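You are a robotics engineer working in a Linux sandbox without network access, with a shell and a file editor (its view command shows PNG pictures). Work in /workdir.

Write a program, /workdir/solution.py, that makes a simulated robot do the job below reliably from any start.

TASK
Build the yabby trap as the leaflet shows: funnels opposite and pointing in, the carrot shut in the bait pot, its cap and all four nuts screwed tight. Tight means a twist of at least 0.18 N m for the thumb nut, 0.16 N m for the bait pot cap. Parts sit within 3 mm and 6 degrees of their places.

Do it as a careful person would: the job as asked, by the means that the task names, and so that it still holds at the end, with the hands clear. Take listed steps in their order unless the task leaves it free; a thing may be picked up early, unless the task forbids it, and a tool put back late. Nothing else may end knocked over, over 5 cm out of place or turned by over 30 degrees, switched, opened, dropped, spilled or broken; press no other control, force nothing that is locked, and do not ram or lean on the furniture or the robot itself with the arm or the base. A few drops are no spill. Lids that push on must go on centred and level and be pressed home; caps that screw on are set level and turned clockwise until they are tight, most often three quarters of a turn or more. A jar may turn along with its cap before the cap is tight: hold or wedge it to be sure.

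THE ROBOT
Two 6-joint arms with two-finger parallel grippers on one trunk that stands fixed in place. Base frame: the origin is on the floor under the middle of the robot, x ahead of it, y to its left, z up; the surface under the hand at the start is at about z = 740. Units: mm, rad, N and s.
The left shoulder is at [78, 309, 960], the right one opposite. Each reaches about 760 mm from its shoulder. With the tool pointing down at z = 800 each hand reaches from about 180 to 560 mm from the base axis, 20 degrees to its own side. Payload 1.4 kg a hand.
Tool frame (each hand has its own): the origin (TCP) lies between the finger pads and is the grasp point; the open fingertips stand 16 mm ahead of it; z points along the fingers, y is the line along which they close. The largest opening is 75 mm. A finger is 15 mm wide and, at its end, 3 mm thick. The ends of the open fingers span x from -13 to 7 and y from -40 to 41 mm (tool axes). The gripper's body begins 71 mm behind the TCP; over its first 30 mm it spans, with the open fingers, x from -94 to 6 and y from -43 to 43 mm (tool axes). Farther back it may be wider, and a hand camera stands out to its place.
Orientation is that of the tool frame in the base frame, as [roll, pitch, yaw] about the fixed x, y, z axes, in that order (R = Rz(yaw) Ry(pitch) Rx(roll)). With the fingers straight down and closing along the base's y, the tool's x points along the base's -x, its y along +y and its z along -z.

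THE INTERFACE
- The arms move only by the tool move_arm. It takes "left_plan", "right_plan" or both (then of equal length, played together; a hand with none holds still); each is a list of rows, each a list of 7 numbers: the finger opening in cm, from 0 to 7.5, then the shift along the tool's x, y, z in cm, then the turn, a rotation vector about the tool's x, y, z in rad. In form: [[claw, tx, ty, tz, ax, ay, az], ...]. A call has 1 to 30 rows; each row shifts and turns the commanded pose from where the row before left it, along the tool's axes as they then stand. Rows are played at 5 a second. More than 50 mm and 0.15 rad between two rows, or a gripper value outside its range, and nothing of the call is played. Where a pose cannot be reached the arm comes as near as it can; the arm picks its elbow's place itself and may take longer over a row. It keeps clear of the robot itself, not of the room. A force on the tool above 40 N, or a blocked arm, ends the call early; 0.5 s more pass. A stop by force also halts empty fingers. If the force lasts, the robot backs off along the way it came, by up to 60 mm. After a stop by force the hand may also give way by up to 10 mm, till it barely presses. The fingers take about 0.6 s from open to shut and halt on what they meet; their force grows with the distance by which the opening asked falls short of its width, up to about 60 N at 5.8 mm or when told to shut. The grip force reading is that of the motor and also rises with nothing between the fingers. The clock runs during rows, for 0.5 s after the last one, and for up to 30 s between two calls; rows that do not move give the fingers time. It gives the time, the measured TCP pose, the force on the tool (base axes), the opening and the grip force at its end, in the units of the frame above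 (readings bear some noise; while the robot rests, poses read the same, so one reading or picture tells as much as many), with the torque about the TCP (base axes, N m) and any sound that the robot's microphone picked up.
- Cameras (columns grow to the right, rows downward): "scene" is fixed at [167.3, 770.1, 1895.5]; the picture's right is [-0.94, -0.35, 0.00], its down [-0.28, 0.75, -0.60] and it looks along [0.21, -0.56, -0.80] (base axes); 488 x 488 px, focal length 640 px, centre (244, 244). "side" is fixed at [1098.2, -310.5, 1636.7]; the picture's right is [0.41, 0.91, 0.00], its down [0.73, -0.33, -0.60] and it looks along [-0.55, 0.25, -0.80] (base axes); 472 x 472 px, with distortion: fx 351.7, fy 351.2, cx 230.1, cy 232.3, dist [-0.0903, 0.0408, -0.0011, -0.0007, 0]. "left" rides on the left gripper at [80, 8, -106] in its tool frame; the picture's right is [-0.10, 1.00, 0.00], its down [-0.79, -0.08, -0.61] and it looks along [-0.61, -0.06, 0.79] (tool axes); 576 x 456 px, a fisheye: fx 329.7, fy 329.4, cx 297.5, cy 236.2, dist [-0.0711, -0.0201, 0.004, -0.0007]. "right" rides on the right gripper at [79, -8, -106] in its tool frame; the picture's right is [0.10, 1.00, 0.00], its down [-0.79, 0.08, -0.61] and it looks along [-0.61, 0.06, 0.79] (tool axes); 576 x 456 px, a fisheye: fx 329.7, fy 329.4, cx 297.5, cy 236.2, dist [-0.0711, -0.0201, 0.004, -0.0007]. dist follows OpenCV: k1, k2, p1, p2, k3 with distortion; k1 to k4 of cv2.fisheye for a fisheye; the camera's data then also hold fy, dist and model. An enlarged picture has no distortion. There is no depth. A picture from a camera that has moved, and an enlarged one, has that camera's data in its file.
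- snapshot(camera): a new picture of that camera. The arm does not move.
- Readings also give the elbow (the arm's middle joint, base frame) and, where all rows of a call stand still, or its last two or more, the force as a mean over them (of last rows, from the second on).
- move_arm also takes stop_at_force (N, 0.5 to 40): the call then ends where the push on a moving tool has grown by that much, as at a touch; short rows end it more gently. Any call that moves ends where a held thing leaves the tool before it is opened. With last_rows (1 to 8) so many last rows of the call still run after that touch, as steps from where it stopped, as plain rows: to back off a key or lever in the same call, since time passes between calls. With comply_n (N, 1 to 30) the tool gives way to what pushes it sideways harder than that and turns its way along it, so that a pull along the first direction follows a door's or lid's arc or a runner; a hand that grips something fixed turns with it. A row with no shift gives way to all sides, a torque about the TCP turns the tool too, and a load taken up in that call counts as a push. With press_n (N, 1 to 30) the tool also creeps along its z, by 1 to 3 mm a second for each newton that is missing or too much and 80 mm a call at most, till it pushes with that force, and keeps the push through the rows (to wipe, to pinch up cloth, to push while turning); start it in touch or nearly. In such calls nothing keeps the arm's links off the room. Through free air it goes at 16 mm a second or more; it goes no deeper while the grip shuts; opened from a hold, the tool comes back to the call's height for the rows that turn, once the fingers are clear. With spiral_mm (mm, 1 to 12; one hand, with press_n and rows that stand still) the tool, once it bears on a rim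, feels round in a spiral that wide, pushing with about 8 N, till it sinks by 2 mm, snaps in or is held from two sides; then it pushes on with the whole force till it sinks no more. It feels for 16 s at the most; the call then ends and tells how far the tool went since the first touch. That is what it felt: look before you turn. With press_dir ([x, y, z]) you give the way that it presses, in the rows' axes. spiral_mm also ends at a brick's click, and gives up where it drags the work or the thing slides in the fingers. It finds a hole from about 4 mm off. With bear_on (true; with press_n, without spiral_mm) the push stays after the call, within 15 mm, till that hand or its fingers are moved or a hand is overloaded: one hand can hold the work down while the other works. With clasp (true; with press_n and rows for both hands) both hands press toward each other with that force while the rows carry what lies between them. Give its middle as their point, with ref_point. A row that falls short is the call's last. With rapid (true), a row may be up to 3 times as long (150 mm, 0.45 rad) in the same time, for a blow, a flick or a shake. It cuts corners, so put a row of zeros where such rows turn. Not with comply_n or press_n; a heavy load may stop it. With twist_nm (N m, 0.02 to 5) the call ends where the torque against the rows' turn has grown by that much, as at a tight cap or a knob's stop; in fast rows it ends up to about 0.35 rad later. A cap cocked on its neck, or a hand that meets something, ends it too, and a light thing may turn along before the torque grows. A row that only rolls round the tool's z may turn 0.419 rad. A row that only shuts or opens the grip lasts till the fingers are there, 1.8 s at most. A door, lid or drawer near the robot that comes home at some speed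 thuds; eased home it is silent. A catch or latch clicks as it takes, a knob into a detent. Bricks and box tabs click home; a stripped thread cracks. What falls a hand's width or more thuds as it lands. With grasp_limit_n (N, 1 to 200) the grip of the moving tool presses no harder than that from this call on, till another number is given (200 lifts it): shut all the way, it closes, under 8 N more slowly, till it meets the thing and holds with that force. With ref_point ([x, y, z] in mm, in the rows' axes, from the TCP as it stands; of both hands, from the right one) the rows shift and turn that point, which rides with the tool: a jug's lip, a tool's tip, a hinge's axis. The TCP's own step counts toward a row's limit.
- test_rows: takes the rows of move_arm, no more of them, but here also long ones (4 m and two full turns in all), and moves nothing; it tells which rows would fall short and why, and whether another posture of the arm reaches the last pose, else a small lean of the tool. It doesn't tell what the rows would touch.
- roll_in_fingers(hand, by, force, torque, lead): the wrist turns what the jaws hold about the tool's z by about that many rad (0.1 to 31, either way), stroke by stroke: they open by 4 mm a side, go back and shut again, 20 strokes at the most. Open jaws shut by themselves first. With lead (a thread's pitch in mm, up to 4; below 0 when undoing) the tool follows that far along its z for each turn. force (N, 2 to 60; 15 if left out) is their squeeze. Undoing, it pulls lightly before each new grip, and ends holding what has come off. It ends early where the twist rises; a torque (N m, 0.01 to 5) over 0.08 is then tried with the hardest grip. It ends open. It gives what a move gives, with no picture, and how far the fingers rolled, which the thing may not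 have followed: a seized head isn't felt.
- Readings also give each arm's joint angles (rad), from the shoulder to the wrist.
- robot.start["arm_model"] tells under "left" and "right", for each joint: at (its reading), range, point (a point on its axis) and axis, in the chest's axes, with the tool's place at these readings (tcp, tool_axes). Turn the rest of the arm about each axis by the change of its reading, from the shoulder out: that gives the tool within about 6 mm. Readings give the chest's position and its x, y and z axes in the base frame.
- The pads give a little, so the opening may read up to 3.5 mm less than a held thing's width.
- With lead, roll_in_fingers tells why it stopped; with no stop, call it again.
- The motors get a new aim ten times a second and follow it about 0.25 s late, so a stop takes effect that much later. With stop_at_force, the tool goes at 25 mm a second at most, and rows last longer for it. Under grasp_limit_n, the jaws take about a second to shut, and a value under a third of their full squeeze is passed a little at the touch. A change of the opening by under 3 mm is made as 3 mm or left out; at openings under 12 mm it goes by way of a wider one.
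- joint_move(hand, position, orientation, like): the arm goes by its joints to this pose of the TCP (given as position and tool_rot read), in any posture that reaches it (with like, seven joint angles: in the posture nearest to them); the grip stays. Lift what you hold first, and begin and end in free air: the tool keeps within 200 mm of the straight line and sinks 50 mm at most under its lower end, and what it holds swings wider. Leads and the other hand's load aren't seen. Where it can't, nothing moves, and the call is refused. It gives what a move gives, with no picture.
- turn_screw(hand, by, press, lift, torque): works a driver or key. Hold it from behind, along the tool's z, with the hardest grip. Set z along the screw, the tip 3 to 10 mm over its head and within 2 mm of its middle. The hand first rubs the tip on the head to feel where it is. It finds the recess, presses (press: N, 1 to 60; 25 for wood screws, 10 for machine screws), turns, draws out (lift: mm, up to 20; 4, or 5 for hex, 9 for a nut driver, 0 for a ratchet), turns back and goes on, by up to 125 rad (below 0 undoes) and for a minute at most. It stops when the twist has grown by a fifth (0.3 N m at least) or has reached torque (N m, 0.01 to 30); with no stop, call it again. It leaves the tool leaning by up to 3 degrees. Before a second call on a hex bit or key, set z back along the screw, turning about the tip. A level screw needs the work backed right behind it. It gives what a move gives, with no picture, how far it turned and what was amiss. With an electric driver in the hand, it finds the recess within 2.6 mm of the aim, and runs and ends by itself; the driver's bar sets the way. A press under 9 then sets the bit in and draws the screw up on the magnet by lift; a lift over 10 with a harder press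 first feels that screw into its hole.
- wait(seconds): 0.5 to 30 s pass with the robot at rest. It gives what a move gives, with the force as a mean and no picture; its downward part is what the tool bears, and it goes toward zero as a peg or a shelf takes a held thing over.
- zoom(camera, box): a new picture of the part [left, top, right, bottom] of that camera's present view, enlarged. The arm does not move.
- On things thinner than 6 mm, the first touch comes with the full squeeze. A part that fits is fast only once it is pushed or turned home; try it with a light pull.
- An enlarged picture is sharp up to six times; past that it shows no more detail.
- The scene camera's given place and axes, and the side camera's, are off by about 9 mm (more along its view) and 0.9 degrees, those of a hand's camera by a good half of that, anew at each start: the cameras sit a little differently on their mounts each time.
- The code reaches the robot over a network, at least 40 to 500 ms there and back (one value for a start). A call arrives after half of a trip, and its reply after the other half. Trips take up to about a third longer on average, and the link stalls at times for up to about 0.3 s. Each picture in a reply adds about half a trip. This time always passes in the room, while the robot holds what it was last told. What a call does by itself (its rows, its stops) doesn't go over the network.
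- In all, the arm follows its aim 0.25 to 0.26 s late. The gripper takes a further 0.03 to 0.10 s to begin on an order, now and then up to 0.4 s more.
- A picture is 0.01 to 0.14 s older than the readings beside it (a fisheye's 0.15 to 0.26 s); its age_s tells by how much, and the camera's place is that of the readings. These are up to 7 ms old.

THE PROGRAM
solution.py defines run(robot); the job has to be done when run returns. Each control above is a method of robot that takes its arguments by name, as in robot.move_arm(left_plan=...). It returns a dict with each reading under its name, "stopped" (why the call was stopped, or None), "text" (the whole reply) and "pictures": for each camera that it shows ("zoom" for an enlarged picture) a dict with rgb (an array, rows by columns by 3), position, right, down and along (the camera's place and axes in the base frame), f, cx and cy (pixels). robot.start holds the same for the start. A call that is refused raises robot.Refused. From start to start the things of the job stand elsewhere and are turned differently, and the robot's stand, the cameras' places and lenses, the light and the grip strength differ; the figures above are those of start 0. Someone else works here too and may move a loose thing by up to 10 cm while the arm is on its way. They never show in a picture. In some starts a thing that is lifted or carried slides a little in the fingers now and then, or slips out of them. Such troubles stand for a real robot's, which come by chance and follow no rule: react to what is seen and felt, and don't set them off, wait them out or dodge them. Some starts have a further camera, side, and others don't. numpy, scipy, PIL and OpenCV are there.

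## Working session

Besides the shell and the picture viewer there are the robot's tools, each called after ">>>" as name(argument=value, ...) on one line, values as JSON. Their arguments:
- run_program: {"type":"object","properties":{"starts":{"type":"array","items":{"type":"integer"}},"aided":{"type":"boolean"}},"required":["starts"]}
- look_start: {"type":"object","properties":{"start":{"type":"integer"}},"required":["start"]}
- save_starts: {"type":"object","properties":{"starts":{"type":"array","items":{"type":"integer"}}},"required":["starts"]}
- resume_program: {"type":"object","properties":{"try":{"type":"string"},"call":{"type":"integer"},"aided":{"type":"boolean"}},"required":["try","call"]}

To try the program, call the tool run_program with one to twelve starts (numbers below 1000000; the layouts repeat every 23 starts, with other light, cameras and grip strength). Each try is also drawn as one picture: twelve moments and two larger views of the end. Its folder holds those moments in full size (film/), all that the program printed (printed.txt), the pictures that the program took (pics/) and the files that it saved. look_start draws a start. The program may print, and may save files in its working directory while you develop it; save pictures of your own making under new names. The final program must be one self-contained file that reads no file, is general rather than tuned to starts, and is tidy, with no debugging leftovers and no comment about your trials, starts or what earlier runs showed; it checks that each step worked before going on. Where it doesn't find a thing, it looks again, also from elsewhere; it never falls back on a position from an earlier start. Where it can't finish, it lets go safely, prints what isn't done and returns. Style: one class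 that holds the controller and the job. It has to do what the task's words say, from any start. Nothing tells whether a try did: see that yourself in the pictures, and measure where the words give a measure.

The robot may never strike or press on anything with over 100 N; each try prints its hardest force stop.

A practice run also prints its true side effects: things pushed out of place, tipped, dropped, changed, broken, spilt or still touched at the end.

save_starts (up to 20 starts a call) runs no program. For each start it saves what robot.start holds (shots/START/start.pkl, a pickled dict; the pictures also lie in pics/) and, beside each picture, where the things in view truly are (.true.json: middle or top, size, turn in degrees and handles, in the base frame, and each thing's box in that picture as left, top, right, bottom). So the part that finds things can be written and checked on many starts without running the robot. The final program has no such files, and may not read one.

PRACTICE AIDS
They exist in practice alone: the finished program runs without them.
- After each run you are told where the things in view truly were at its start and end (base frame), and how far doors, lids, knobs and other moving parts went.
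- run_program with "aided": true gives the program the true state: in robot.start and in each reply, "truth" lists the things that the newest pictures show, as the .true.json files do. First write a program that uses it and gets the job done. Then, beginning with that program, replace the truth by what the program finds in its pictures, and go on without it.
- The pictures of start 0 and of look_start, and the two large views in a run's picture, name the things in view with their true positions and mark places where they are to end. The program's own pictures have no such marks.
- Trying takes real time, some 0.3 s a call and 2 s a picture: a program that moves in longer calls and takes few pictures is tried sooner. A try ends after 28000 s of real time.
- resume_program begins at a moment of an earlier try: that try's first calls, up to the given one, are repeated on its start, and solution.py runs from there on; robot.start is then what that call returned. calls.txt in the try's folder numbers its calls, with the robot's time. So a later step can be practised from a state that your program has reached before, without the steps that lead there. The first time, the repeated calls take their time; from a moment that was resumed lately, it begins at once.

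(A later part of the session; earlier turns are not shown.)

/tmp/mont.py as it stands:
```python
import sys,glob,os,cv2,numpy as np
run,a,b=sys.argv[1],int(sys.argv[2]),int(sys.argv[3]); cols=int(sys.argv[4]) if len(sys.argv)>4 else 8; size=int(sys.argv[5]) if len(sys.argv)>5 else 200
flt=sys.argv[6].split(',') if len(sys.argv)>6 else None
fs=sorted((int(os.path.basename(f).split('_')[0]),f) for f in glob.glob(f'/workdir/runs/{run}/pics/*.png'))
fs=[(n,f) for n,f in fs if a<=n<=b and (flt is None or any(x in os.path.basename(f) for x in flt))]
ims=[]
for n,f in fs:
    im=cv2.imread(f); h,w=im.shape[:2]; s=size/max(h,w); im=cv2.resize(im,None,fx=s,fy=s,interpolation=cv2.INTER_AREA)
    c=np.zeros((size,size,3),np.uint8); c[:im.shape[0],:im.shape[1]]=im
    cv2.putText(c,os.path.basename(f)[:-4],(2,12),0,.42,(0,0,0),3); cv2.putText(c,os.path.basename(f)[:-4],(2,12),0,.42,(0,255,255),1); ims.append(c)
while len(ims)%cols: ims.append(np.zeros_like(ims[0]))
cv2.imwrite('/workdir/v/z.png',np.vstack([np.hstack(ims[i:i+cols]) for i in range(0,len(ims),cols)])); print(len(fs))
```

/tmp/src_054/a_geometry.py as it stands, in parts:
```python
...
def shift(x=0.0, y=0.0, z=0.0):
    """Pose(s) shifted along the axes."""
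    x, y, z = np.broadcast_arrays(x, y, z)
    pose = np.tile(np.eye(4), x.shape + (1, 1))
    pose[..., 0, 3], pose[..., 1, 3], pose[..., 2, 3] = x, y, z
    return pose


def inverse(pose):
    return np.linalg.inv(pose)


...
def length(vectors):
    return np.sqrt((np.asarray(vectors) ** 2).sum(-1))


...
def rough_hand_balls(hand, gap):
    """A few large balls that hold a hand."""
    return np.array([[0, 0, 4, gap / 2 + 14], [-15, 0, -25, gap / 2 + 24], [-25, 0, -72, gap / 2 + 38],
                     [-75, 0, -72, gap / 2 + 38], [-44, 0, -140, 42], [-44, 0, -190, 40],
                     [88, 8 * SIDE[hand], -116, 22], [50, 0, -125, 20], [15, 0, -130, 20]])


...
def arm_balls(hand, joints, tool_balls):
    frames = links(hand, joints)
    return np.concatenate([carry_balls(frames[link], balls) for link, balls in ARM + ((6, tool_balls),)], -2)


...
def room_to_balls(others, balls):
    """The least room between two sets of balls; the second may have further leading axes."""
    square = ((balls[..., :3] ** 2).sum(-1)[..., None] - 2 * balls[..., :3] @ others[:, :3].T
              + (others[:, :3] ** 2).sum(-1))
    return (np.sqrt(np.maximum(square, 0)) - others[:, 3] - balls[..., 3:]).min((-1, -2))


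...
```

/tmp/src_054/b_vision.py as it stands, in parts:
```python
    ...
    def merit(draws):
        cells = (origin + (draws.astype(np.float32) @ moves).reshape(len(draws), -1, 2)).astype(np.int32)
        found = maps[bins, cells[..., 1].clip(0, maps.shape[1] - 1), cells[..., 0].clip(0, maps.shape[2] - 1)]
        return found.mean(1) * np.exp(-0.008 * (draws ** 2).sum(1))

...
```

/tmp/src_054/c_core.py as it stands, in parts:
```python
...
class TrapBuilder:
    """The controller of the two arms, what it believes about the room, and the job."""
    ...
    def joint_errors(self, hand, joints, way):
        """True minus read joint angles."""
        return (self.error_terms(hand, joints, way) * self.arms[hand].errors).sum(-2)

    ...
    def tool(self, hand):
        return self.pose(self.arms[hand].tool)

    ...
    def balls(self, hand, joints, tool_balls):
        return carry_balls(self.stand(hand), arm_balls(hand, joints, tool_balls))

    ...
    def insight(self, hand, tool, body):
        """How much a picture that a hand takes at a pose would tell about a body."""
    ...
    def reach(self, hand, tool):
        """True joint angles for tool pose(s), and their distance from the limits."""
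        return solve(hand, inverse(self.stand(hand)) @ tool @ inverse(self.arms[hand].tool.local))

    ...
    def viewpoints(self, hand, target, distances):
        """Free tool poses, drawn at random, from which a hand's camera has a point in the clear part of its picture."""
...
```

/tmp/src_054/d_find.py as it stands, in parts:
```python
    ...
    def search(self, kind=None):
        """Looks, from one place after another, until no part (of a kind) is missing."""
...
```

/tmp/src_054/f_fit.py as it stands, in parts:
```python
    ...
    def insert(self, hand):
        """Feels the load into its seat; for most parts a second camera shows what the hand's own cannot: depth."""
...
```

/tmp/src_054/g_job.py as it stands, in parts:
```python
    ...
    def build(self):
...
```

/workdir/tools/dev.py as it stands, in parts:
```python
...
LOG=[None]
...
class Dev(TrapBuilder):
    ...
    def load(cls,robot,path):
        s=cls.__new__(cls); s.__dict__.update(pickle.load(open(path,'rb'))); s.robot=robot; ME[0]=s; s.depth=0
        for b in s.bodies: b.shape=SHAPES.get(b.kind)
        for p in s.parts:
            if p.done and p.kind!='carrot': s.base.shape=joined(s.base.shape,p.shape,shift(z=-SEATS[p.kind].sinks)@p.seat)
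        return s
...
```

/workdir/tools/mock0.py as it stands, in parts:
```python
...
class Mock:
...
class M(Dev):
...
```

```bash
cd /workdir; awk '$1>=640 && $1<=800' runs/054_start378/log.txt | grep -v " fit " | cut -c1-175 | awk '/stands_twist left/{c=0} {c++; if ($0 ~ /pushed miss/ && prev ~ /pushed miss/) next; print; prev=$0}' | head -120
```

```text
 640 1271    pushed miss [0.7 1.5 0.9] l tcp [215.  108.9 889.7] lag [ -6 -11   9  -3  -8 -16] F [1.0, -1.5, 1.0] T [-0.03, 0.08, 0.05] gap 23.3 23.2
 641 1272    grip 48 l tcp [214.1 108.1 889.5] lag [ -3 -12  11  -5  -1  -6] F [0.5, -2.4, 0.0] T [0.07, -0.02, 0.06] gap 48.1 0.0
 642 1277    pushed miss [-0.1 -1.2  0.4] l tcp [214.9 107.1 895.2] lag [  2 -14  10   3   1   1] F [3.0, -1.3, 1.9] T [0.0, -0.02, -0.02] gap 48.1 0.0
 645 1281    grip 0 l tcp [215.8 108.2 890. ] lag [ 0  1  5 -2  0  0] F [-1.3, 0.1, -0.3] T [0.05, -0.06, 0.05] gap 24.4 22.3
 647 1292    pushed miss [0.9 1.6 0.9] l tcp [214.7 108.8 888.8] lag [ -4  -9   6   0 -10 -10] F [0.8, -3.6, 0.1] T [0.07, 0.04, 0.04] gap 23.3 22.2
 648 1294    grip 48 l tcp [213.5 111.8 888.9] lag [ -3  -8   7 -16 -11  -4] F [0.6, -2.7, 0.5] T [0.11, 0.01, -0.02] gap 48.1 0.1
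 649 1298    pushed miss [-0.6 -1.   0.3] l tcp [214.6 107.3 894.2] lag [  4 -11   6   5   4   5] F [3.4, -1.5, 1.2] T [0.0, -0.02, 0.0] gap 48.1 0.0
 652 1303    grip 0 l tcp [215.4 107.5 888.9] lag [-3 -2  5  1  2  2] F [-0.2, 0.4, 1.5] T [0.0, -0.06, -0.03] gap 24.4 20.6
 653 1313    STOPPED move_arm stopped in row 24 (left hand): the torque grew by the amount asked; the commanded pose is now the measured one
 653 1313    pushed miss [ 2.  -0.3  1.8] l tcp [216.2 107.6 888.6] lag [0 0 0 0 0 0] F [0.1, 0.9, -0.1] T [-0.07, 0.15, -0.07] gap 23.3 20.9
 653 1313    > stands_twist left 360.00
 654 1315     grip 0 l tcp [215.9 107.3 888.6] lag [-3 -2  1 -1 -3 -1] F [-0.4, 1.4, 0.5] T [-0.11, 0.16, -0.06] gap 22.9 55.1
 655 1316     pushed miss [-0.1 -0.4 -0. ] l tcp [215.8 106.9 888.6] lag [  7 -11   4   3   3 -17] F [1.2, -1.5, -2.1] T [0.19, 0.09, 0.11] gap 22.9 54.8
 661 1324    < stands_twist False 
 662 1325    grip 48 l tcp [214.9 105.7 888.8] lag [  2 -10   5   1   0 -12] F [1.1, -1.5, 0.0] T [0.02, -0.04, 0.03] gap 47.7 0.0
 663 1328    pushed miss [-3.  -1.3  2.4] l tcp [212.3 107.2 895.8] lag [-4 -2  7 -5  5 -8] F [1.4, 0.4, 0.1] T [-0.03, -0.03, -0.02] gap 47.7 0.0
 667 1334    grip 0 l tcp [215.5 108.3 888.8] lag [-4 -1  7 -5  3 -4] F [-1.0, 0.6, 1.0] T [0.01, 0.0, -0.01] gap 24.8 21.2
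 668 1340    STOPPED move_arm stopped in row 12 (left hand): the torque grew by the amount asked; the commanded pose is now the measured one
 668 1340    pushed miss [4.9 1.7 2.1] l tcp [218.5 108.8 888.8] lag [0 0 0 0 0 0] F [1.1, -2.1, 0.4] T [-0.01, 0.05, -0.1] gap 23.3 20.9
 668 1340    > stands_twist left 360.00
 669 1341     grip 0 l tcp [218.6 109.  888.8] lag [1 0 0 0 0 1] F [0.3, 0.0, 0.6] T [-0.08, 0.01, -0.03] gap 22.9 55.0
 670 1342     pushed miss [-0.5 -0.3 -0.2] l tcp [218.1 108.7 888.7] lag [  6  14 -10   2   1 -28] F [-3.3, 2.1, -0.8] T [0.12, -0.15, 0.17] gap 22.9 54.8
 676 1350    < stands_twist False 
 677 1352    grip 48 l tcp [217.5 109.3 888.9] lag [  6  12  -6  -7  -4 -16] F [-1.9, 3.3, 0.8] T [0.12, 0.01, 0.06] gap 48.1 0.1
 678 1354    pushed miss [-1.9 -3.5  0.4] l tcp [213.8 105.  893.6] lag [ -1 -10   3  10   3 -10] F [3.5, -2.1, 0.2] T [-0.01, -0.05, -0.09] gap 48.1 0.0
 682 1360    grip 0 l tcp [216.2 110.1 888.4] lag [ 0  8 -2  2  4  3] F [-1.3, 0.0, 1.2] T [-0.06, -0.21, -0.02] gap 24.8 21.5
 683 1361    STOPPED move_arm stopped in row 3 (left hand): the torque grew by the amount asked; the commanded pose is now the measured one
 683 1361    pushed miss [4.6 3.8 2.3] l tcp [216.8 110.2 888.7] lag [0 0 0 0 0 0] F [1.4, -2.0, 1.4] T [0.09, -0.1, -0.1] gap 24.8 21.2
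 683 1361    > stands_twist left 360.00
 684 1362     grip 0 l tcp [217.1 110.1 888.7] lag [-4 -1  1  0 -1  0] F [2.4, -1.1, 0.8] T [-0.02, 0.08, -0.07] gap 24.4 54.5
 685 1364     pushed miss [-0.1  0.5 -0.3] l tcp [216.9 110.7 888.4] lag [ -5  16 -12   2  -1 -22] F [-4.6, 0.5, -0.6] T [0.08, -0.13, 0.14] gap 24.4 54.6
 691 1371    < stands_twist False 
 692 1373    grip 48 l tcp [211.6 114.9 889.4] lag [  1  15  -6 -32  -2 -11] F [-1.6, 2.0, 2.3] T [0.07, -0.04, 0.05] gap 48.5 0.1
 693 1374    pushed miss [-1.2  0.   0.9] l tcp [214.6 108.5 894.2] lag [-1 -2  1  3 -3 -6] F [0.7, -0.2, -0.1] T [0.01, 0.02, -0.02] gap 48.5 0.1
 697 1380    grip 0 l tcp [216.4 109.6 889. ] lag [-2  3  5 -3  0  4] F [0.8, -0.6, 0.8] T [0.03, 0.09, -0.05] gap 23.7 20.4
 698 1381    STOPPED move_arm stopped in row 3 (left hand): the torque grew by the amount asked; the commanded pose is now the measured one
 698 1381    pushed miss [3.2 3.  2.1] l tcp [216.7 110.  889. ] lag [0 0 0 0 0 0] F [2.9, -1.8, 0.4] T [0.13, 0.08, -0.08] gap 23.3 19.4
 698 1381    > stands_twist left 360.00
 699 1382     grip 0 l tcp [216.9 110.4 889. ] lag [ 3  2 -2  2  2  3] F [-0.8, -0.1, 0.7] T [-0.12, -0.02, 0.01] gap 22.9 54.5
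 700 1384     pushed miss [ 0.5  0.8 -0.3] l tcp [217.5 111.1 888.6] lag [ -1  15 -12   2   1 -26] F [-4.2, 0.8, 0.9] T [0.16, -0.02, 0.2] gap 22.9 54.8
 706 1391    < stands_twist False 
 707 1393    grip 48 l tcp [212.7 115.  888.9] lag [  0  18 -12 -21  -1  -6] F [-3.6, 1.7, 2.0] T [0.09, 0.03, 0.07] gap 47.7 0.1
 708 1394    pushed miss [-1.  -0.4 -0.6] l tcp [215.2 108.6 892.8] lag [ 0 -2 -6 14  5 -3] F [2.7, -2.2, 0.6] T [-0.03, 0.03, -0.02] gap 47.7 0.1
 712 1400    grip 0 l tcp [217.2 110.6 888.9] lag [ 0  4 -1 -3  0 -4] F [-2.9, 0.1, 0.1] T [-0.05, -0.18, -0.01] gap 25.2 21.3
 713 1403    STOPPED move_arm stopped in row 5 (left hand): the torque grew by the amount asked; the commanded pose is now the measured one
 713 1403    pushed miss [5.5 3.4 1.5] l tcp [218.7 111.1 888.4] lag [0 0 0 0 0 0] F [0.9, -0.2, -0.8] T [-0.07, -0.04, -0.1] gap 23.3 22.3
 713 1403    > stands_twist left 360.00
 714 1404     grip 0 l tcp [218.8 111.2 888.4] lag [1 0 0 0 0 1] F [0.2, 0.5, 1.1] T [-0.05, -0.08, -0.03] gap 22.9 55.2
 715 1405     pushed miss [ 0.1  0.2 -0.2] l tcp [219.  111.4 888.3] lag [  2  17 -12   3   0 -29] F [-3.5, 0.7, -0.7] T [0.32, 0.02, 0.17] gap 22.9 55.3
 721 1413    < stands_twist False 
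 722 1414    grip 48 l tcp [219.2 112.2 888.9] lag [  2  13  -5  -7  -8 -14] F [-1.2, 1.4, 1.6] T [0.07, 0.02, 0.04] gap 47.7 0.1
 723 1416    pushed miss [0.6 1.4 0.5] l tcp [217.1 111.1 893.9] lag [ 7 -3  0  5  1  0] F [3.4, -1.9, 0.5] T [-0.05, 0.0, -0.02] gap 47.7 0.1
 727 1422    grip 0 l tcp [216.9 109.4 889.1] lag [ 1  8  1  1 -3 -3] F [-0.3, -0.2, 1.3] T [0.06, -0.08, 0.01] gap 24.4 22.3
 728 1427    STOPPED move_arm stopped in row 12 (left hand): the held thing left the tool; the commanded pose is now the measured one
 728 1427    pushed miss [20.1  0.6  2. ] l tcp [234.7 108.9 889.2] lag [0 0 0 0 0 0] F [2.7, -2.3, 1.1] T [0.0, -0.08, -0.05] gap 0.0 43.6
 729 1429    grip 48 l tcp [232.8 110.2 889.4] lag [ 0  0 -1 -8  3  0] F [-0.5, 0.4, 0.7] T [0.04, 0.0, 0.0] gap 47.7 0.0
 730 1431    pushed miss [-4.4 -1.8  1.1] l tcp [212.5 107.8 894.1] lag [  1 -12   7  -6   8   5] F [5.8, -2.1, 1.0] T [-0.01, 0.02, -0.07] gap 47.7 0.0
 734 1437    grip 0 l tcp [216.3 109.9 888.6] lag [ 0  2  6 -8  4  2] F [0.2, -2.0, 2.7] T [0.07, -0.1, 0.09] gap 24.4 21.8
 735 1442    STOPPED move_arm stopped in row 12 (left hand): the held thing left the tool; the commanded pose is now the measured one
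 735 1442    pushed miss [20.6  0.1  2.1] l tcp [233.8 108.1 888.8] lag [0 0 0 0 0 0] F [0.6, 0.4, -0.3] T [0.01, -0.02, -0.04] gap 0.0 27.5
 736 1443    grip 48 l tcp [233.1 107.7 888.9] lag [ 0  2 -2  1  6  0] F [0.8, -1.2, 0.3] T [0.02, -0.05, 0.03] gap 48.5 0.1
 737 1445    pushed miss [-5.8 -1.9  1.9] l tcp [210.5 107.5 894.6] lag [ 0 -3  2 -7 12  1] F [3.2, -3.1, -0.4] T [-0.06, 0.0, -0.04] gap 48.5 0.0
 741 1451    grip 0 l tcp [215.2 109.2 888.2] lag [-2  2  6 -7  5  1] F [-1.6, 1.5, 2.0] T [-0.04, -0.06, 0.01] gap 24.1 22.0
 742 1452    STOPPED move_arm stopped in row 2 (left hand): the torque grew by the amount asked; the commanded pose is now the measured one
 742 1452    pushed miss [1.9 1.7 2.2] l tcp [215.6 109.3 888.3] lag [0 0 0 0 0 0] F [0.4, -1.9, -0.7] T [0.02, -0.09, 0.03] gap 23.7 18.9
 742 1452    > stands_twist left 360.00
 743 1454     grip 0 l tcp [215.4 109.1 888.3] lag [-2  0  0  0  0 -2] F [1.4, -1.8, -0.4] T [-0.13, -0.12, 0.04] gap 23.3 55.6
 744 1455     pushed miss [0.2 0.5 0. ] l tcp [215.6 109.6 888.3] lag [ -1  11  -7  -2   3 -15] F [-4.9, 1.3, -1.3] T [-0.21, -0.18, 0.24] gap 23.3 54.8
 750 1463    < stands_twist False 
 751 1464    grip 48 l tcp [214.6 110.5 888.6] lag [ -2  16  -9  -3  -2 -10] F [-2.2, 2.1, 0.5] T [0.02, 0.07, 0.05] gap 48.1 0.0
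 752 1466    pushed miss [-0.7 -0.4  0.1] l tcp [214.7 108.9 892.7] lag [-2 -3 -1 10  1  3] F [2.2, -1.4, 0.6] T [0.01, -0.01, -0.01] gap 48.1 0.0
 756 1472    grip 0 l tcp [215.6 109.9 888.8] lag [ 0  3  5 -3  3  5] F [1.0, -0.8, 1.4] T [0.03, 0.0, -0.09] gap 24.8 21.9
 757 1474    STOPPED move_arm stopped in row 5 (left hand): the torque grew by the amount asked; the commanded pose is now the measured one
 757 1474    pushed miss [2.2 1.6 1.8] l tcp [216.2 110.  888.4] lag [0 0 0 0 0 0] F [1.5, -1.0, 1.1] T [0.03, -0.09, -0.1] gap 23.3 21.2
 757 1474    > stands_twist left 360.00
 758 1475     grip 0 l tcp [216.1 109.9 888.4] lag [0 0 0 0 1 0] F [0.0, -0.1, 0.2] T [0.02, -0.04, -0.07] gap 22.9 55.4
 759 1477     pushed miss [ 0.   0.1 -0.2] l tcp [216.2 110.  888.3] lag [  0  18 -14   4  -1 -35] F [-1.8, 0.9, 0.9] T [0.19, 0.09, 0.18] gap 22.9 55.2
 765 1484    < stands_twist False 
 766 1486    grip 48 l tcp [211.7 115.9 888.6] lag [  3  17 -12 -28  -2 -12] F [-2.4, 2.8, 2.8] T [0.1, 0.01, 0.06] gap 47.7 0.1
 767 1487    pushed miss [0.5 0.9 0.4] l tcp [216.4 110.9 893. ] lag [ 5 -6  3  4  1 -3] F [1.2, 0.2, -0.5] T [0.0, 0.04, -0.04] gap 47.7 0.1
 771 1493    grip 0 l tcp [215.5 108.7 888.2] lag [ 0  3  3  1 -1 -2] F [-0.2, 0.9, 1.3] T [0.05, 0.0, 0.0] gap 25.2 21.8
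 772 1496    STOPPED move_arm stopped in row 6 (left hand): the torque grew by the amount asked; the commanded pose is now the measured one
 772 1496    pushed miss [3.7 3.3 2.2] l tcp [219.  111.8 888.2] lag [0 0 0 0 0 0] F [1.6, -1.3, -0.6] T [-0.02, -0.01, -0.02] gap 23.3 21.1
 772 1496    > stands_twist left 360.00
 773 1497     grip 0 l tcp [219.  112.  888.2] lag [2 0 0 0 2 2] F [-0.1, 0.6, -0.3] T [-0.05, -0.04, 0.01] gap 22.9 55.2
 774 1498     pushed miss [ 0.4 -0.  -0.2] l tcp [219.4 112.  888.1] lag [  7  17 -12   5  -1 -29] F [-1.8, 2.9, 1.1] T [-0.01, 0.06, 0.25] gap 22.9 55.1
 780 1506    < stands_twist False 
 781 1507    grip 48 l tcp [220.7 113.2 888.5] lag [ 5 10 -1 -8 -9 -7] F [-1.6, 0.9, 0.9] T [0.09, 0.01, 0.05] gap 48.1 0.1
 782 1509    pushed miss [-1.1 -0.   0.5] l tcp [215.  109.9 893.1] lag [ 5 -3 -2  8 -1  6] F [3.1, -1.7, 0.8] T [0.02, 0.01, -0.02] gap 48.1 0.1
 786 1515    grip 0 l tcp [216.4 110.2 888.2] lag [-4  5  3 -2  2 -2] F [0.6, -0.4, 1.8] T [-0.09, -0.19, 0.03] gap 24.4 20.9
 787 1516    STOPPED move_arm stopped in row 3 (left hand): the torque grew by the amount asked; the commanded pose is now the measured one
 787 1516    pushed miss [2.  2.2 2.2] l tcp [216.8 110.7 888.3] lag [0 0 0 0 0 0] F [1.7, -2.1, 0.1] T [0.07, -0.08, -0.01] gap 24.4 22.6
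 787 1516    > stands_twist left 360.00
 788 1517     grip 0 l tcp [216.5 110.7 888.3] lag [-2  1 -1  1  0  0] F [1.7, -1.2, 0.0] T [0.01, 0.02, -0.03] gap 24.1 55.7
 789 1519     pushed miss [ 0.6  0.5 -0.2] l tcp [217.2 111.2 888.1] lag [ -1  16 -12   3   2 -32] F [-2.8, 0.4, -0.7] T [0.26, 0.15, 0.24] gap 24.1 55.2
 795 1526    < stands_twist False 
 796 1528    grip 48 l tcp [215.2 112.6 888.8] lag [ -4  21 -12  -5  -2  -8] F [-2.1, 1.0, 0.7] T [0.06, 0.06, 0.0] gap 48.1 0.0
 797 1529    pushed miss [ 0.1  0.4 -0.1] l tcp [216.8 110.8 892.6] lag [ 4 -2 -4 12  3 -1] F [2.7, -0.3, 1.1] T [-0.01, -0.02, 0.02] gap 48.1 0.0
```

```bash
cd /workdir; for r in runs/05[014]_start*; do [ -f $r/log.txt ] && echo "${r:5} screw $(grep -c '> screw' $r/log.txt) twistFalse $(grep -c 'stands_twist False' $r/log.txt) left $(grep -c 'left the tool' $r/log.txt) otherarm $(grep -c 'other arm' $r/log.txt) body $(grep -c "robot's body" $r/log.txt)"; done; grep -n "STIFFNESS\|FRICTION_LAG" src/a_geometry.py
```

```text
050_start344 screw 5 twistFalse 0 left 0 otherarm 0 body 1
050_start347 screw 5 twistFalse 0 left 0 otherarm 0 body 0
050_start350 screw 5 twistFalse 3 left 0 otherarm 0 body 0
050_start351 screw 5 twistFalse 0 left 0 otherarm 0 body 0
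050_start352 screw 5 twistFalse 0 left 0 otherarm 0 body 0
050_start353 screw 5 twistFalse 0 left 1 otherarm 0 body 0
050_start354 screw 5 twistFalse 2 left 0 otherarm 0 body 0
050_start355 screw 5 twistFalse 0 left 0 otherarm 0 body 0
050_start356 screw 5 twistFalse 0 left 0 otherarm 0 body 1
050_start357 screw 5 twistFalse 2 left 0 otherarm 0 body 0
050_start358 screw 5 twistFalse 2 left 0 otherarm 0 body 0
050_start359 screw 5 twistFalse 6 left 0 otherarm 0 body 0
051_start352 screw 1 twistFalse 1 left 0 otherarm 0 body 0
054_start360 screw 5 twistFalse 1 left 0 otherarm 0 body 0
054_start364 screw 5 twistFalse 2 left 0 otherarm 0 body 0
054_start373 screw 5 twistFalse 2 left 0 otherarm 0 body 1
054_start374 screw 5 twistFalse 1 left 0 otherarm 0 body 1
054_start375 screw 5 twistFalse 1 left 0 otherarm 0 body 0
054_start376 screw 5 twistFalse 2 left 0 otherarm 0 body 0
054_start377 screw 5 twistFalse 1 left 0 otherarm 0 body 0
054_start378 screw 5 twistFalse 11 left 2 otherarm 0 body 1
054_start379 screw 5 twistFalse 2 left 0 otherarm 0 body 1
054_start380 screw 5 twistFalse 4 left 0 otherarm 14 body 0
054_start381 screw 5 twistFalse 0 left 1 otherarm 0 body 0
054_start382 screw 5 twistFalse 1 left 0 otherarm 0 body 0
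108:STIFFNESS = np.array([80.0, 80.0, 80.0, 10.0, 10.0, 10.0]) * 1000
109:FRICTION_LAG = np.array([5.0, 10.5, 5.0, 5.0, 6.0, 5.5]) / 1000
```

```bash
cd /workdir; cat > /tmp/tw.py <<'E'
import sys,re,glob
for f in sorted(glob.glob('/workdir/runs/%s*/log.txt'%sys.argv[1])):
    on=False; out=[]
    for l in open(f):
        if '> screw' in l: out.append('\n   '+l.split('screw')[1].strip()+':')
        if '> stands_twist' in l: on=True; seq=[]; gaps=[]; hand=l.split()[-2][0]
        elif '< stands_twist' in l:
            on=False; out.append('%s[%s|%s]%s'%(hand,' '.join(seq),'/'.join(sorted(set(gaps),key=gaps.index)),l.split()[-1][0]))
        elif on and 'pushed miss' in l:
            seq.append(str(-int(re.search(r'lag \[([^\]]*)\]',l)[1].split()[5]))); gaps.append(re.search(r'gap (\S+)',l)[1])
    print(f[14:26],' '.join(out))
E
python3 /tmp/tw.py 054 | cut -c1-700
```

```text
054_start360 
   cap@330,-2: r[-41|50.6]T 
   nut@222,115: l[34 35 38|22.9]T 
   nut@213,-109: r[-30 -36 -38 -32 -33 -35 -32|22.9]F r[-43|23.1]T 
   nut@437,-118: r[-38 -42|23.1]T 
   nut@446,105: l[33 39 40 41 46|23.1]T
054_start364 
   cap@320,-8: r[-35|50.2]T 
   nut@211,-122: r[-30 -28 -30 -29 -28 -32 -31|22.8]F r[-31 -32 -30 -39|22.8]T 
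   nut@207,101: l[40 38 39 41 43|22.8]T 
   nut@434,-119: r[-22 -19 -19 -15 -16 -23 -25|23.2]F r[-22 -56|23.2]T 
   nut@431,102: l[37 41 45|23.2]T
054_start373 
   cap@324,-2: r[-38|50.4]T 
   nut@210,-113: r[-18 -19 -19 -15 -17 -18 -24|23.0]F r[-50|23.0]T 
   nut@435,-116: r[-22 -15 -7 -7 -15 -6 -9|23.2]F r[-49|23.0]T 
   nut@212,108: l[41 46|23.0]T 
   nut@436,108: l[37 42|23.2]T
054_start374 
   cap@329,-1: r[-33 -41|50.4]T 
   nut@213,-109: r[-35 -35 -35 -39 -39 -34 -38|23.1]F r[-36 -38 -38 -40|23.1]T 
   nut@435,-119: r[-38 -46|23.1]T 
   nut@220,113: l[41 48|22.8]T 
   nut@445,105: l[42|23.1]T
054_start375 
   cap@328,15: r[-39|50.9]T 
   nut@213,-95: r[-22 -27 -20 -21 -36|23.0]T 
   nut@437,-101: r[-30 -38 -40|23.0]T 
   nut@216,126: l[23 21 27 24 23 29 24|23.0]F l[36 48|23.0]T 
   nut@441,120: l[36 45|23.0]T
054_start376 
   cap@323,0: r[-37|50.9]T 
   nut@211,-111: r[-24 -28 -31 -34 -33 -38 -39|23.8]F r[-52|24.2]T 
   nut@436,-113: r[-37 -40|23.3]T 
   nut@212,110: l[29 32 27 29 36 50|22.8]T 
   nut@435,111: l[24 28 28 31 37 35 38|22.8]F l[40 36 59|22.8]T
054_start377 
   cap@326,0: r[-36|51.0]T 
   nut@219,-114: r[-44|22.9]T 
   nut@443,-105: r[-38 -41|23.2]T 
   nut@432,116: l[32 29 31 33 26 33 32|22.9]F l[44|22.9]T 
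   nut@206,103: l[49|22.9]T
054_start378 
   cap@325,-7: r[-37|50.0]T 
   nut@214,109: l[17 35 23 21 25 22 21|22.9]F l[28 37 30 32 29 29 29|22.9]F l[22 30 28 29 27 29 27|24.4]F l[26 21 30 30 26 30 29|22.9]F l[29 33 35 36 33 27 31|22.9]F l[15 23 19 23 30 24 30|23.3]F l[35 34 35 36 36 34 39|22.9]F l[29 34 33 32 38 40 31|22.9]F l[32 28 31 30 36 31 34|24.1]F l[35 41 39 38 38 35 50|22.9]T 
   nut@208,-114: r[-27 -36 -42|22.9]T 
   nut@432,-121: r[-40 -39|22.9]T 
   nut@440,102: l[34 36 29 33 36 37 39|22.9]F l[26 37 32 38 33 39 41|22.9]F l[46|22.9]T
054_start379 
   cap@327,1: r[-31 -33|50.7/50.5]T 
   nut@217,-113: r[-36 -38 -37 -24 -17 -19 -25|22.9]F r[-43|24.3]T 
   nut@440,-109: r[-34 -39 -40|23.2]T 
   nut@436,114: l[38 37 42|22.9]T 
   nut@211,109: l[26 32 31 35 34 34 29|22.9]F l[50|22.9]T
054_start380 
   cap@328,3: r[-34 -42|50.4]T 
   nut@218,-110: r[-25 -29 -29 -32 -31 -37 -33|23.1]F r[-29 -26 -26 -24 -23 -25 -26|23.1]F r[-29 -29 -27 -23 -25 -24 -29|23.1]F r[-40 -45|22.8]T 
   nut@211,114: l[32 36 35 34 36 39 38|22.8/23.1]F l[38 55|24.3]T 
   nut@441,-102: r[-53|23.1]T 
   nut@434,120: l[43|23.1]T
054_start381 
   cap@327,-1: r[-39|50.8]T 
   nut@215,-109: r[-36 -33 -38|22.8]T 
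   nut@438,-113: r[-34 -36 -44|23.2]T 
   nut@219,114: l[48|22.8]T 
   nut@442,111: l[29 36 35 47|22.8]T
054_start382 
   cap@329,0: r[-36|50.8]T 
   nut@219,-114: r[-28 -28 -29 -32 -33 -33 -28|22.9]F r[-47|22.9]T 
   nut@441,-111: r[-36 -40|22.9]T 
   nut@439,114: l[29 36|23.2]T 
   nut@213,109: l[29 31 33 38|22.9/23.2]T
```

```bash
cd /workdir; ls runs/054_start380/*.pkl | tr '\n' ' '; sed -n '1828,1858p' runs/054_start380/log.txt | cut -c1-170; sed -n '/^def hand_balls/,/^def point_rates/p' src/a_geometry.py | head -70; grep -n "^CAMERA" -B3 -A8 src/a_geometry.py
```

```text
runs/054_start380/s1126.pkl runs/054_start380/s121.pkl runs/054_start380/s1245.pkl runs/054_start380/s144.pkl runs/054_start380/s193.pkl runs/054_start380/s235.pkl runs/054_start380/s273.pkl runs/054_start380/s309.pkl runs/054_start380/s348.pkl runs/054_start380/s401.pkl runs/054_start380/s438.pkl runs/054_start380/s475.pkl runs/054_start380/s525.pkl runs/054_start380/s54.pkl runs/054_start380/s567.pkl runs/054_start380/s721.pkl runs/054_start380/s850.pkl  852 1717     > go right P(430 -320 818 y180 t10) P(435 -320 789 y180 t10) P(440 -320 759 y180 t10) P(440 -320 794 y180 t10)
 854 1723     fit 902 right nut match 0.86 level 0.91 n 49 surprise 0.9 stout 0.0 move [-0.   0.1 -0.  -0.5 -0.3 -0.3]
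 856 1726     fit 903 right nut match 0.89 level 0.92 n 43 surprise 0.9 stout 0.0 move [-0.   0.  -0.   0.1 -0.4 -0. ]
 857 1728     grip 0 r tcp [ 441.2 -319.9  759.3] lag [-6  9  8 -1  2 -4] F [-3.6, 0.3, 2.0] T [-0.04, -0.04, -0.06] gap 24.6 56.7
 858 1730   < fetch nut@441,-319 
 858 1730   > insert right
 858 1730    > go right P(441 -103 926 y-148 t10) P(441 -103 901 y-148 t10) P(441 -103 895 y-148 t10)
 859 1734    > view left [nut@443,-103 base@325,5] [ 440.8 -103.6  882. ] [200 450] [P(441 -103 901 y-148 t10) P(441 -103 895 y-148 t10)]
 861 1740    < view True 
 861 1740    > aim_at right P(441 -104 894 y32 t0) [left]
 862 1740     fit 904 left base match 0.63 level 0.64 n 307 surprise 2.2 stout 0.0 move [ 0.1 -0.   0.2  0.6  1.1  0.5]
 862 1740     fit 905 left base match 0.63 level 0.63 n 308 surprise 1.9 stout 0.0 move [ 0.1 -0.   0.2  0.6  1.1  0.5]
 862 1740     fit 906 left base match 0.63 level 0.63 n 312 surprise 1.9 stout 0.0 move [ 0.1 -0.   0.2  0.6  1.1  0.5]
 863 1740     fit 907 left base match 0.84 level 0.86 n 245 surprise 2.8 stout 0.0 move [-0.1 -0.1 -0.  -0.1 -0.3  0.5]
 863 1740     fit 908 left nut none
 863 1740     fit 909 left nut none
 863 1740     fit 910 left nut none
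 864 1743    > aim_at right P(441 -103 882 y32 t0) [left right]
 865 1743     fit 911 left base match 0.62 level 0.62 n 315 surprise 1.4 stout 0.0 move [ 0.   0.   0.1  0.   0.2 -0. ]
 865 1743     fit 912 left base match 0.63 level 0.62 n 313 surprise 1.3 stout 0.0 move [ 0.1  0.   0.1  0.   0.2 -0. ]
 865 1743     fit 913 left base match 0.62 level 0.62 n 312 surprise 1.3 stout 0.0 move [ 0.1  0.   0.1  0.   0.2 -0. ]
 866 1743     fit 914 left base match 0.84 level 0.87 n 275 surprise 2.6 stout 0.0 move [-0.  -0.  -0.1 -0.  -0.3  0.3]
 866 1743     fit 915 left nut none
 866 1743     fit 916 left nut none
 866 1743     fit 917 left nut none
 867 1743     fit 918 right base match 0.61 level 0.61 n 318 surprise 2.0 stout 0.0 move [ 0.2 -0.1 -0.   0.4  1.2  0.6]
 867 1743     fit 919 right base match 0.60 level 0.60 n 318 surprise 1.9 stout 0.0 move [ 0.2 -0.1 -0.   0.4  1.2  0.7]
 867 1743     fit 920 right base match 0.60 level 0.61 n 314 surprise 1.9 stout 0.0 move [ 0.1 -0.  -0.   0.4  1.2  0.6]
 868 1743     fit 921 right base match 0.62 level 0.64 n 766 surprise 2.2 stout 0.0 move [ 0.1  0.   0.  -0.1 -0.   0.2]
 868 1743     fit 922 right nut match 0.97 level 0.92 n 22 surprise 0.8 stout 0.0 move [ 0.  -0.1 -0.   0.2  0.2  0.2]
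 868 1743    > tap_in right P(441 -102 882 y32 t0)
def hand_balls(hand, gap):
    """Balls that fill a hand, in the tool's axes; the camera's come last."""
    finger = FINGER + [0, gap / 2, 0, 0]
    return np.vstack([finger, finger * [1, -1, 1, 1], PALM, CAMERA * [1, SIDE[hand], 1, 1]])


def rough_hand_balls(hand, gap):
    """A few large balls that hold a hand."""
    return np.array([[0, 0, 4, gap / 2 + 14], [-15, 0, -25, gap / 2 + 24], [-25, 0, -72, gap / 2 + 38],
                     [-75, 0, -72, gap / 2 + 38], [-44, 0, -140, 42], [-44, 0, -190, 40],
                     [88, 8 * SIDE[hand], -116, 22], [50, 0, -125, 20], [15, 0, -130, 20]])


def above_table(hand, gap, tools):
    """At which tool poses a hand stays off the table."""
    balls = hand_balls(hand, gap)
    return (tools[..., 2, :3] @ balls[:, :3].T - balls[:, 3]).min(-1) + tools[..., 2, 3] > TABLE + 1.5


def carry_balls(pose, balls):
    centres = carry(pose, balls[..., :3])
    return np.concatenate([centres, np.broadcast_to(balls[..., 3:], centres.shape[:-1] + (1,))], -1)


def arm_balls(hand, joints, tool_balls):
    frames = links(hand, joints)
    return np.concatenate([carry_balls(frames[link], balls) for link, balls in ARM + ((6, tool_balls),)], -2)


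# ------------------------------------------------------------------ shapes of the parts

SLABS = np.array([[1, 0, 0], [0, 1, 0], [0, 0, 1], [0.7071, 0.7071, 0], [0.7071, -0.7071, 0]])
ROD_SPAN, ROD_TOP, POST_HEIGHT, WALL_LENGTH, WALL_HEIGHT = 112.0, 142.0, 112.0, 210.0, 105.0
POT_TOP, SOCKET_FLOOR, SOCKET_DEPTH, RIM_THICKNESS, GRIP_HEIGHT = 46.2, 10.0, 6.0, 6.5, 36.0
POST_TOP, NUT_HEIGHT = SOCKET_FLOOR + POST_HEIGHT, 12.4
QUARTERS = spin(2, np.arange(4) * PI / 2)
CORNERS = QUARTERS @ shift(ROD_SPAN, ROD_SPAN)
SLOTS = QUARTERS @ shift(0, -ROD_SPAN, 16)
RACK_SLOTS = shift(0, np.array([-79.0, -25.0, 29.0, 83.0]), 8) @ spin(0, 0.04)


def block(low, high, pose=np.eye(4)):
    """A solid: its pose, and its half widths across the five SLABS."""
    half = np.subtract(high, low) / 2
    return pose @ shift(*np.add(low, half)), np.r_[half, [(half[0] + half[1]) * 0.7071] * 2]


def drum(radius, bottom, top, pose=np.eye(4)):
    return pose @ shift(z=(bottom + top) / 2), np.array([radius, radius, (top - bottom) / 2, radius, radius])


def circle(radius, count=24):
    angles = np.arange(count) * 2 * PI / count
    return np.c_[np.cos(angles), np.sin(angles)] * radius * (1 + (PI / count) ** 2 / 3)


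def rectangle(half_x, half_y=None):
    return np.array([[1, 1], [-1, 1], [-1, -1], [1, -1]]) * [half_x, half_y or half_x]


def prism(outline, bottom, top, pose=np.eye(4), creases="", parts="tbv"):
    """Edges of a prism whose outline has the material on its left.

    An edge is five rows: its two ends, the normals of its two faces, and whether it also shows
    between two lit faces.  The letters name the top, the bottom and the upright edges.
    """
    edges, count = [], len(outline)
    along = np.roll(outline, -1, 0) - outline
    normals = np.c_[along[:, 1], -along[:, 0], np.zeros(count)] / length(along)[:, None]
    for i in range(count):
203-FINGER = finger_balls()
204-PALM = np.vstack([chain((x, -38, -86), (x, 38, -86), 17, 26) for x in (-10, -33, -56, -79)]
205-                 + [chain((-44, 0, -115), (-44, 0, -190), 34)])
206:CAMERA = np.vstack([chain((x, 0, z), (x, 16, z), 8, 17) for x, z in ((88, -108), (95, -117), (86, -124))]
207-                   + [chain((76, 8, -120), (-10, 0, -133), 8, 16)])
208-ARM = ((1, chain((0, 0, 150), (0, 0, 264), 48)), (2, chain((-45, 0, 0), (-60, 0, 245), 46)),
209-       (3, np.array([[-45.0, 0, 74, 42], [0, 0, 74, 40]])))
210-
211-
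212-def hand_balls(hand, gap):
213-    """Balls that fill a hand, in the tool's axes; the camera's come last."""
214-    finger = FINGER + [0, gap / 2, 0, 0]
```

```bash
cd /workdir; cat > /tmp/d1.py <<'E'
import sys; sys.path.insert(0,'/workdir/tools')
from dev import *
s=Dev.load(None,'runs/054_start380/s850.pkl'); LOG[0]=open('/dev/null','w')
J={}
for h,n in (('left',914),('right',921)):
    d=pickle.load(open('runs/054_start380/fits/%d.pkl'%n,'rb')); tool=d['camera']@inverse(s.cameras[h].local)
    if h=='right': tool=shift(z=-11)@tool
    J[h]=s.reach(h,tool)[0]; print(h,tool[:3,3],tool[:3,2]*100,tool[:3,0]*100,J[h]*100)
for name,f,g in (('rough',rough_hand_balls,40),('fine',hand_balls,25),('fine75',hand_balls,75)):
    A=s.balls('right',J['right'],f('right',g)); B=s.balls('left',J['left'],f('left',75))
    D=length(A[:,None,:3]-B[:,:3])-A[:,3:]-B[:,3]; i,j=np.unravel_index(D.argmin(),D.shape); print(name,D.min(),i,len(A),A[i],j,len(B),B[j])
    A=arm_balls('right',J['right']-s.joint_errors('right',J['right'],0.),f('right',g)); B=arm_balls('left',J['left']-s.joint_errors('left',J['left'],0.),f('left',75))
    D=length(A[:,None,:3]-B[:,:3])-A[:,3:]-B[:,3]; i,j=np.unravel_index(D.argmin(),D.shape); print('  reckoned',D.min(),i,len(A),A[i],j,len(B),B[j])
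E
python3 /tmp/d1.py; python3 /tmp/mont.py 054_start380 0 0 >/dev/null 2>&1; ls runs/054_start380/pics | wc -l
```

```text
left [280.6 -75.5 946.7] [ 61.1   2.7 -79.1] [-67.7 -49.8 -54.1] [116.2  40.  154.3  94.3 215.6 161.7]
right [ 442.5 -103.8  901.5] [ 15.7   8.9 -98.4] [-83.6 -51.9 -18. ] [ 48.5  63.2 130.5 104.  156.1  -6.8]
rough 44.02734952450149 3 22 [ 219.6 -218.6 1171.6   48. ] 11 22 [ 226.7  -98.7 1112.2   42. ]
  reckoned 23.31627534540037 19 22 [ 357.9 -152.9  991.3   22. ] 14 22 [289.4 -71.3 983.4  61.5]
fine 44.02734952450149 3 126 [ 219.6 -218.6 1171.6   48. ] 11 126 [ 226.7  -98.7 1112.2   42. ]
  reckoned 32.76163635148855 6 126 [ 294.5 -172.1 1193.9   46. ] 11 126 [ 233.5  -98.5 1120.2   42. ]
fine75 44.02734952450149 3 126 [ 219.6 -218.6 1171.6   48. ] 11 126 [ 226.7  -98.7 1112.2   42. ]
  reckoned 32.76163635148855 6 126 [ 294.5 -172.1 1193.9   46. ] 11 126 [ 233.5  -98.5 1120.2   42. ]
734
```

```bash
cd /workdir; cat tools/mock0.py | head -70
```

```text
"""kinematic stand-in: runs the job's planning on the layouts"""
import sys,pickle,json; sys.path.insert(0,'/workdir/tools')
from dev import *
def truth_of(n):
    T=[]
    for c in ('scene','side','left','right'):
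        try:
            for t in json.load(open(f'/workdir/shots/{n}/pics/000_{c}.true.json'))['things']:
                if not any(u['name']==t['name'] and u['centre']==t['centre'] for u in T): T.append(t)
        except FileNotFoundError: pass
    return T
class Mock:
    class Refused(Exception): pass
    def __init__(s,n):
        s.n=n; s.start=pickle.load(open(f'/workdir/shots/{n}/start.pkl','rb'))
        s.start['truth']=truth_of(n); s.r=dict(s.start); s.P={}; s.strokes=0
        for h in SIDE:
            r,p,y=s.r[h+'_tool_rot']; s.P[h]=shift(*s.r[h+'_position'])@spin(2,y)@spin(1,p)@spin(0,r)
        s.mount={h:inverse(s.P[h])@camera_pose(s.start['pictures'][h]) for h in SIDE}; s.r['text']=''
    def rep(s):
        for h in SIDE:
            a=s.P[h]; s.r[h+'_position']=a[:3,3].tolist(); s.r[h+'_tool_rot']=[math.atan2(a[2,1],a[2,2]),-math.asin(a[2,0]),heading(a)]
        s.r['stopped']=None; return dict(s.r)
    def move_arm(s,left_plan=None,right_plan=None,**k):
        for h,pl in (('left',left_plan),('right',right_plan)):
            for r in pl or []:
                m=3 if k.get('rapid') else 1
                assert length(r[1:4])<5*m and length(r[4:])<.15*m and 0<=r[0]<=7.5,r
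                s.P[h]=s.P[h]@motion(np.r_[r[4:],np.array(r[1:4])*10]); s.r[h+'_finger_gap']=r[0]*10 or ME[0].arms[h].hold.width; s.r['time']+=.2
        s.r['time']+=.5; r=s.rep()
        if 'twist_nm' in k:
            s.strokes+=1
            if s.strokes%3==0: r['stopped']='the torque grew'
        return r
    def joint_move(s,hand,position,orientation,**k):
        s.P[hand]=shift(*position)@spin(2,orientation[2])@spin(1,orientation[1])@spin(0,orientation[0]); return s.rep()
    def wait(s,**k): return s.rep()
    def snapshot(s,camera):
        p=dict(s.start['pictures'].get(camera,s.start['pictures']['scene']))
        if camera in SIDE:
            C=s.P[camera]@s.mount[camera]; p.update(position=C[:3,3],right=C[:3,0],down=C[:3,1],along=C[:3,2])
        return dict(pictures={camera:p})
    def zoom(s,camera,box): return dict(pictures=dict(zoom=s.snapshot(camera)['pictures'][camera]))
trap.FRICTION_LAG[:]=0
class M(Dev):
    dump=False; saving=False; jitter=0
    def measure(s,picture,body,least=.45): return True
    def recheck(s): pass
    def track(s,*a): return True
    def stands_twist(s,hand,t): return True
    def height_over_seat(s,part): return 0
    def is_caught(s,hand): return True
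    def lower(s,hand,goal): s.slide(hand,s.holding_at(hand,goal))
    def wiggle(s,hand,goal,radius,swing=0,harder=0,turn=0,**k):
        if turn: s.turn(hand,goal,inverse(s.arms[hand].load.local),(0,turn)); return
        s.slide(hand,s.holding_at(hand,shift(z=0 if harder or s.arms[hand].load.kind=='cap' else -8)@goal)); return s.misses(s.arms[hand].load,goal)
    def holding(s,hand,joints): return np.zeros(6)
    def follow(s,hand,path,*a,**k):
        if not k.get('free',True) and (s.arms[hand].load is None or s.arms[hand].load.seat is None or s.arms[hand].load.kind=='cap'): k['push']=0
        m=np.minimum(np.array(path)-LOWEST,HIGHEST-np.array(path)).min()
        if m<-.02: s.log('LIMIT %.2f'%m); print('  limit %.2f'%m,[f.name for f in traceback.extract_stack()[-7:-1] if f.name!='method'])
        return super().follow(hand,path,*a,**k)
    def survey(s):
        T=s.robot.start['truth']; w=[t for t in T if t['name']=='mesh wall']; f=[t for t in T if t['name']=='funnel wall']
        yaw=np.radians(w[0]['yaw']); w.sort(key=lambda t:-length(np.subtract(t['centre'],f[0]['centre'])))
        s.rebase(s.rack,None,on_table(*w[0]['centre'][:2],yaw)@shift(0,81),np.ones(6)*1e-3); s.rack.known=True; s.fill_rack()
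        p=dict(s.robot.start['pictures']['scene']); s.views=[(p,camera_pose(p))]; s.find_leaflet()
        for t in T:
            k=KIND.get(t['name'])
            if k is None or 'wall' in k: continue
```

```bash
cd /workdir; sed -n '70,120p' tools/mock0.py; cat > /tmp/mv.py <<'E'
import sys; sys.path.insert(0,'/workdir/tools')
from mock0 import *
import io
def view(self, hand, bodies, target, distances, keep_clear=()):
    other = OTHER[hand]
    tools, joints = self.viewpoints(hand, target, distances)
    if len(keep_clear):
        room=np.min([room_to_balls(self.balls(other, self.reach(other, tool)[0], rough_hand_balls(other, 40)), self.balls(hand, joints, rough_hand_balls(hand, 75))) for tool in keep_clear],0)
        good=room>25; tools, joints, room = tools[good], joints[good], room[good]
        few = self.random.permutation(len(tools))[:90]
        ins=np.array([[self.insight(hand, tools[k], body) for body in bodies] for k in few]); merit=ins.sum(1); r=room[few]
        b=merit.argmax(); m2=np.where(r>55,merit,-99); b2=m2.argmax()
        print(bodies[0].kind,hand,'n %d >55: %d'%(len(room),(room>55).sum()),'best %.1f (part %.1f) room %.0f'%(merit[b],ins[b,0],r[b]),'| best55 %.1f (part %.1f)'%(m2[b2],ins[b2,0]),'| max part %.1f'%ins[:,0].max(),file=sys.stderr)
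    return TrapBuilder.view(self,hand,bodies,target,distances,keep_clear)
M.view=view
os.makedirs('/tmp/mv',exist_ok=True); os.chdir('/tmp/mv')
for n in map(int,sys.argv[1:]):
    s=M(Mock(n)); s.build()
E
export OMP_NUM_THREADS=1; (python3 /tmp/mv.py 12 > /tmp/o1.txt 2>&1 &); python3 /tmp/mv.py 5 > /tmp/o2.txt 2>&1; sleep 5; cat /tmp/o1.txt /tmp/o2.txt
```

```text
            if k is None or 'wall' in k: continue
            p=s.missing(k)[0]; yaw=np.radians(t['yaw']); yaw=wrap(yaw,PI/2) if k=='base' else yaw
            s.rebase(p,None,on_table(*t['centre'][:2],yaw),np.ones(6)*1e-3); p.known=True
        x,y=CELLS[...,0],CELLS[...,1]
        trap.bare_table=lambda *a:((np.minimum(np.minimum(x-185,np.minimum(y+(490 if s.robot.n%23 in(3,9) else 590),700-y)),700-x) if s.robot.n%23!=22 else np.minimum(np.minimum((x+y-183)/1.414,(1150-x-y)),970-x+y))>0,x>-999)
        s.table_depth=table_depth([(0,0)]*6,np.vstack([s.outline(p) for p in s.parts if p is not s.leaflet]))
for name in ('set_aside','draw_rim_nearer','haul'):
    def f(s,*a,name=name,**k):
        b=brief(a[0]); r=getattr(Dev,name)(s,*a,**k); print('  ',name,b,'->',brief(s.pose(a[0])),r if r is False else ''); return r
    f.__name__=name; setattr(M,name,f)
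if __name__=='__main__':
    for n in sys.argv[1:]:
        os.makedirs('/tmp/mock'+n,exist_ok=True); os.chdir('/tmp/mock'+n); LOG[0]=None
        print('LAYOUT',n); t=time.time(); s=M(Mock(int(n)))
        try: s.build()
        except Exception: traceback.print_exc(file=sys.stdout)
        print('  calls',s.ncall,'sim %.0f cpu %.0f'%(s.reply['time'],time.time()-t),flush=True)
cap left n 19 >55: 7 best 30.5 (part 4.1) room 33 | best55 25.4 (part 3.4) | max part 4.1
post right n 206 >55: 139 best 28.6 (part 5.7) room 32 | best55 28.6 (part 5.3) | max part 8.2
post right n 50 >55: 34 best 30.9 (part 8.4) room 32 | best55 29.5 (part 6.3) | max part 8.4
post right n 3 >55: 0 best 24.3 (part 6.3) room 32 | best55 -99.0 (part 6.3) | max part 6.3
post right n 33 >55: 15 best 27.8 (part 6.5) room 32 | best55 24.8 (part 5.1) | max part 6.5
mesh wall right n 17 >55: 7 best 31.6 (part 10.2) room 59 | best55 31.6 (part 10.2) | max part 10.3
mesh wall right n 119 >55: 70 best 43.9 (part 14.4) room 32 | best55 39.7 (part 9.4) | max part 14.4
funnel wall right n 5 >55: 1 best 33.7 (part 12.3) room 27 | best55 30.1 (part 9.6) | max part 12.3
funnel wall left n 6 >55: 3 best 30.1 (part 9.3) room 35 | best55 28.8 (part 10.9) | max part 11.3
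rim left n 87 >55: 46 best 49.9 (part 23.3) room 34 | best55 46.9 (part 21.3) | max part 23.6
nut right n 39 >55: 23 best 28.7 (part 0.8) room 33 | best55 24.7 (part 1.6) | max part 3.0
nut left n 28 >55: 18 best 27.5 (part 1.6) room 52 | best55 24.4 (part 1.6) | max part 2.2
nut left n 182 >55: 118 best 32.7 (part 3.0) room 121 | best55 32.7 (part 3.0) | max part 3.7
nut left n 81 >55: 46 best 30.0 (part 1.7) room 33 | best55 28.0 (part 1.8) | max part 4.4
   set_aside nut@334,70 -> P(300 260 740 y180 t0) 
   set_aside nut@382,-42 -> P(320 -320 740 y-102 t0) 
   haul base@595,47 -> P(330 18 740 y-2 t0) 
The trap is built.
cap left n 21 >55: 9 best 32.6 (part 4.8) room 44 | best55 25.5 (part 3.3) | max part 4.8
post right n 47 >55: 27 best 32.1 (part 6.7) room 75 | best55 32.1 (part 6.7) | max part 7.6
post right n 147 >55: 96 best 29.6 (part 4.9) room 108 | best55 29.6 (part 4.9) | max part 7.7
post right n 101 >55: 61 best 34.9 (part 7.7) room 37 | best55 28.8 (part 5.5) | max part 9.2
post right n 3 >55: 0 best 29.4 (part 9.1) room 27 | best55 -99.0 (part 4.4) | max part 9.1
mesh wall right n 101 >55: 67 best 43.4 (part 13.2) room 40 | best55 43.3 (part 13.8) | max part 14.2
mesh wall right n 12 >55: 5 best 37.0 (part 11.5) room 35 | best55 31.8 (part 8.8) | max part 11.5
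funnel wall right n 7 >55: 1 best 34.4 (part 12.0) room 36 | best55 27.5 (part 8.4) | max part 12.0
funnel wall left n 10 >55: 3 best 33.6 (part 14.1) room 34 | best55 32.7 (part 10.2) | max part 14.1
rim left n 85 >55: 54 best 48.5 (part 23.4) room 35 | best55 48.2 (part 21.9) | max part 23.4
nut left n 42 >55: 25 best 28.0 (part 2.4) room 31 | best55 24.0 (part 2.9) | max part 2.9
nut left n 177 >55: 123 best 30.3 (part 2.4) room 132 | best55 30.3 (part 2.4) | max part 3.0
nut left n 1 >55: 1 best 19.5 (part 2.1) room 57 | best55 19.5 (part 2.1) | max part 2.1
nut left n 84 >55: 47 best 30.0 (part 2.5) room 41 | best55 27.9 (part 1.8) | max part 4.4
   set_aside nut@354,-55 -> P(420 -240 740 y-68 t0) 
   set_aside nut@420,-136 -> P(400 -340 740 y-9 t0) 
   haul base@602,49 -> P(325 -0 740 y0 t0) 
The trap is built.
```

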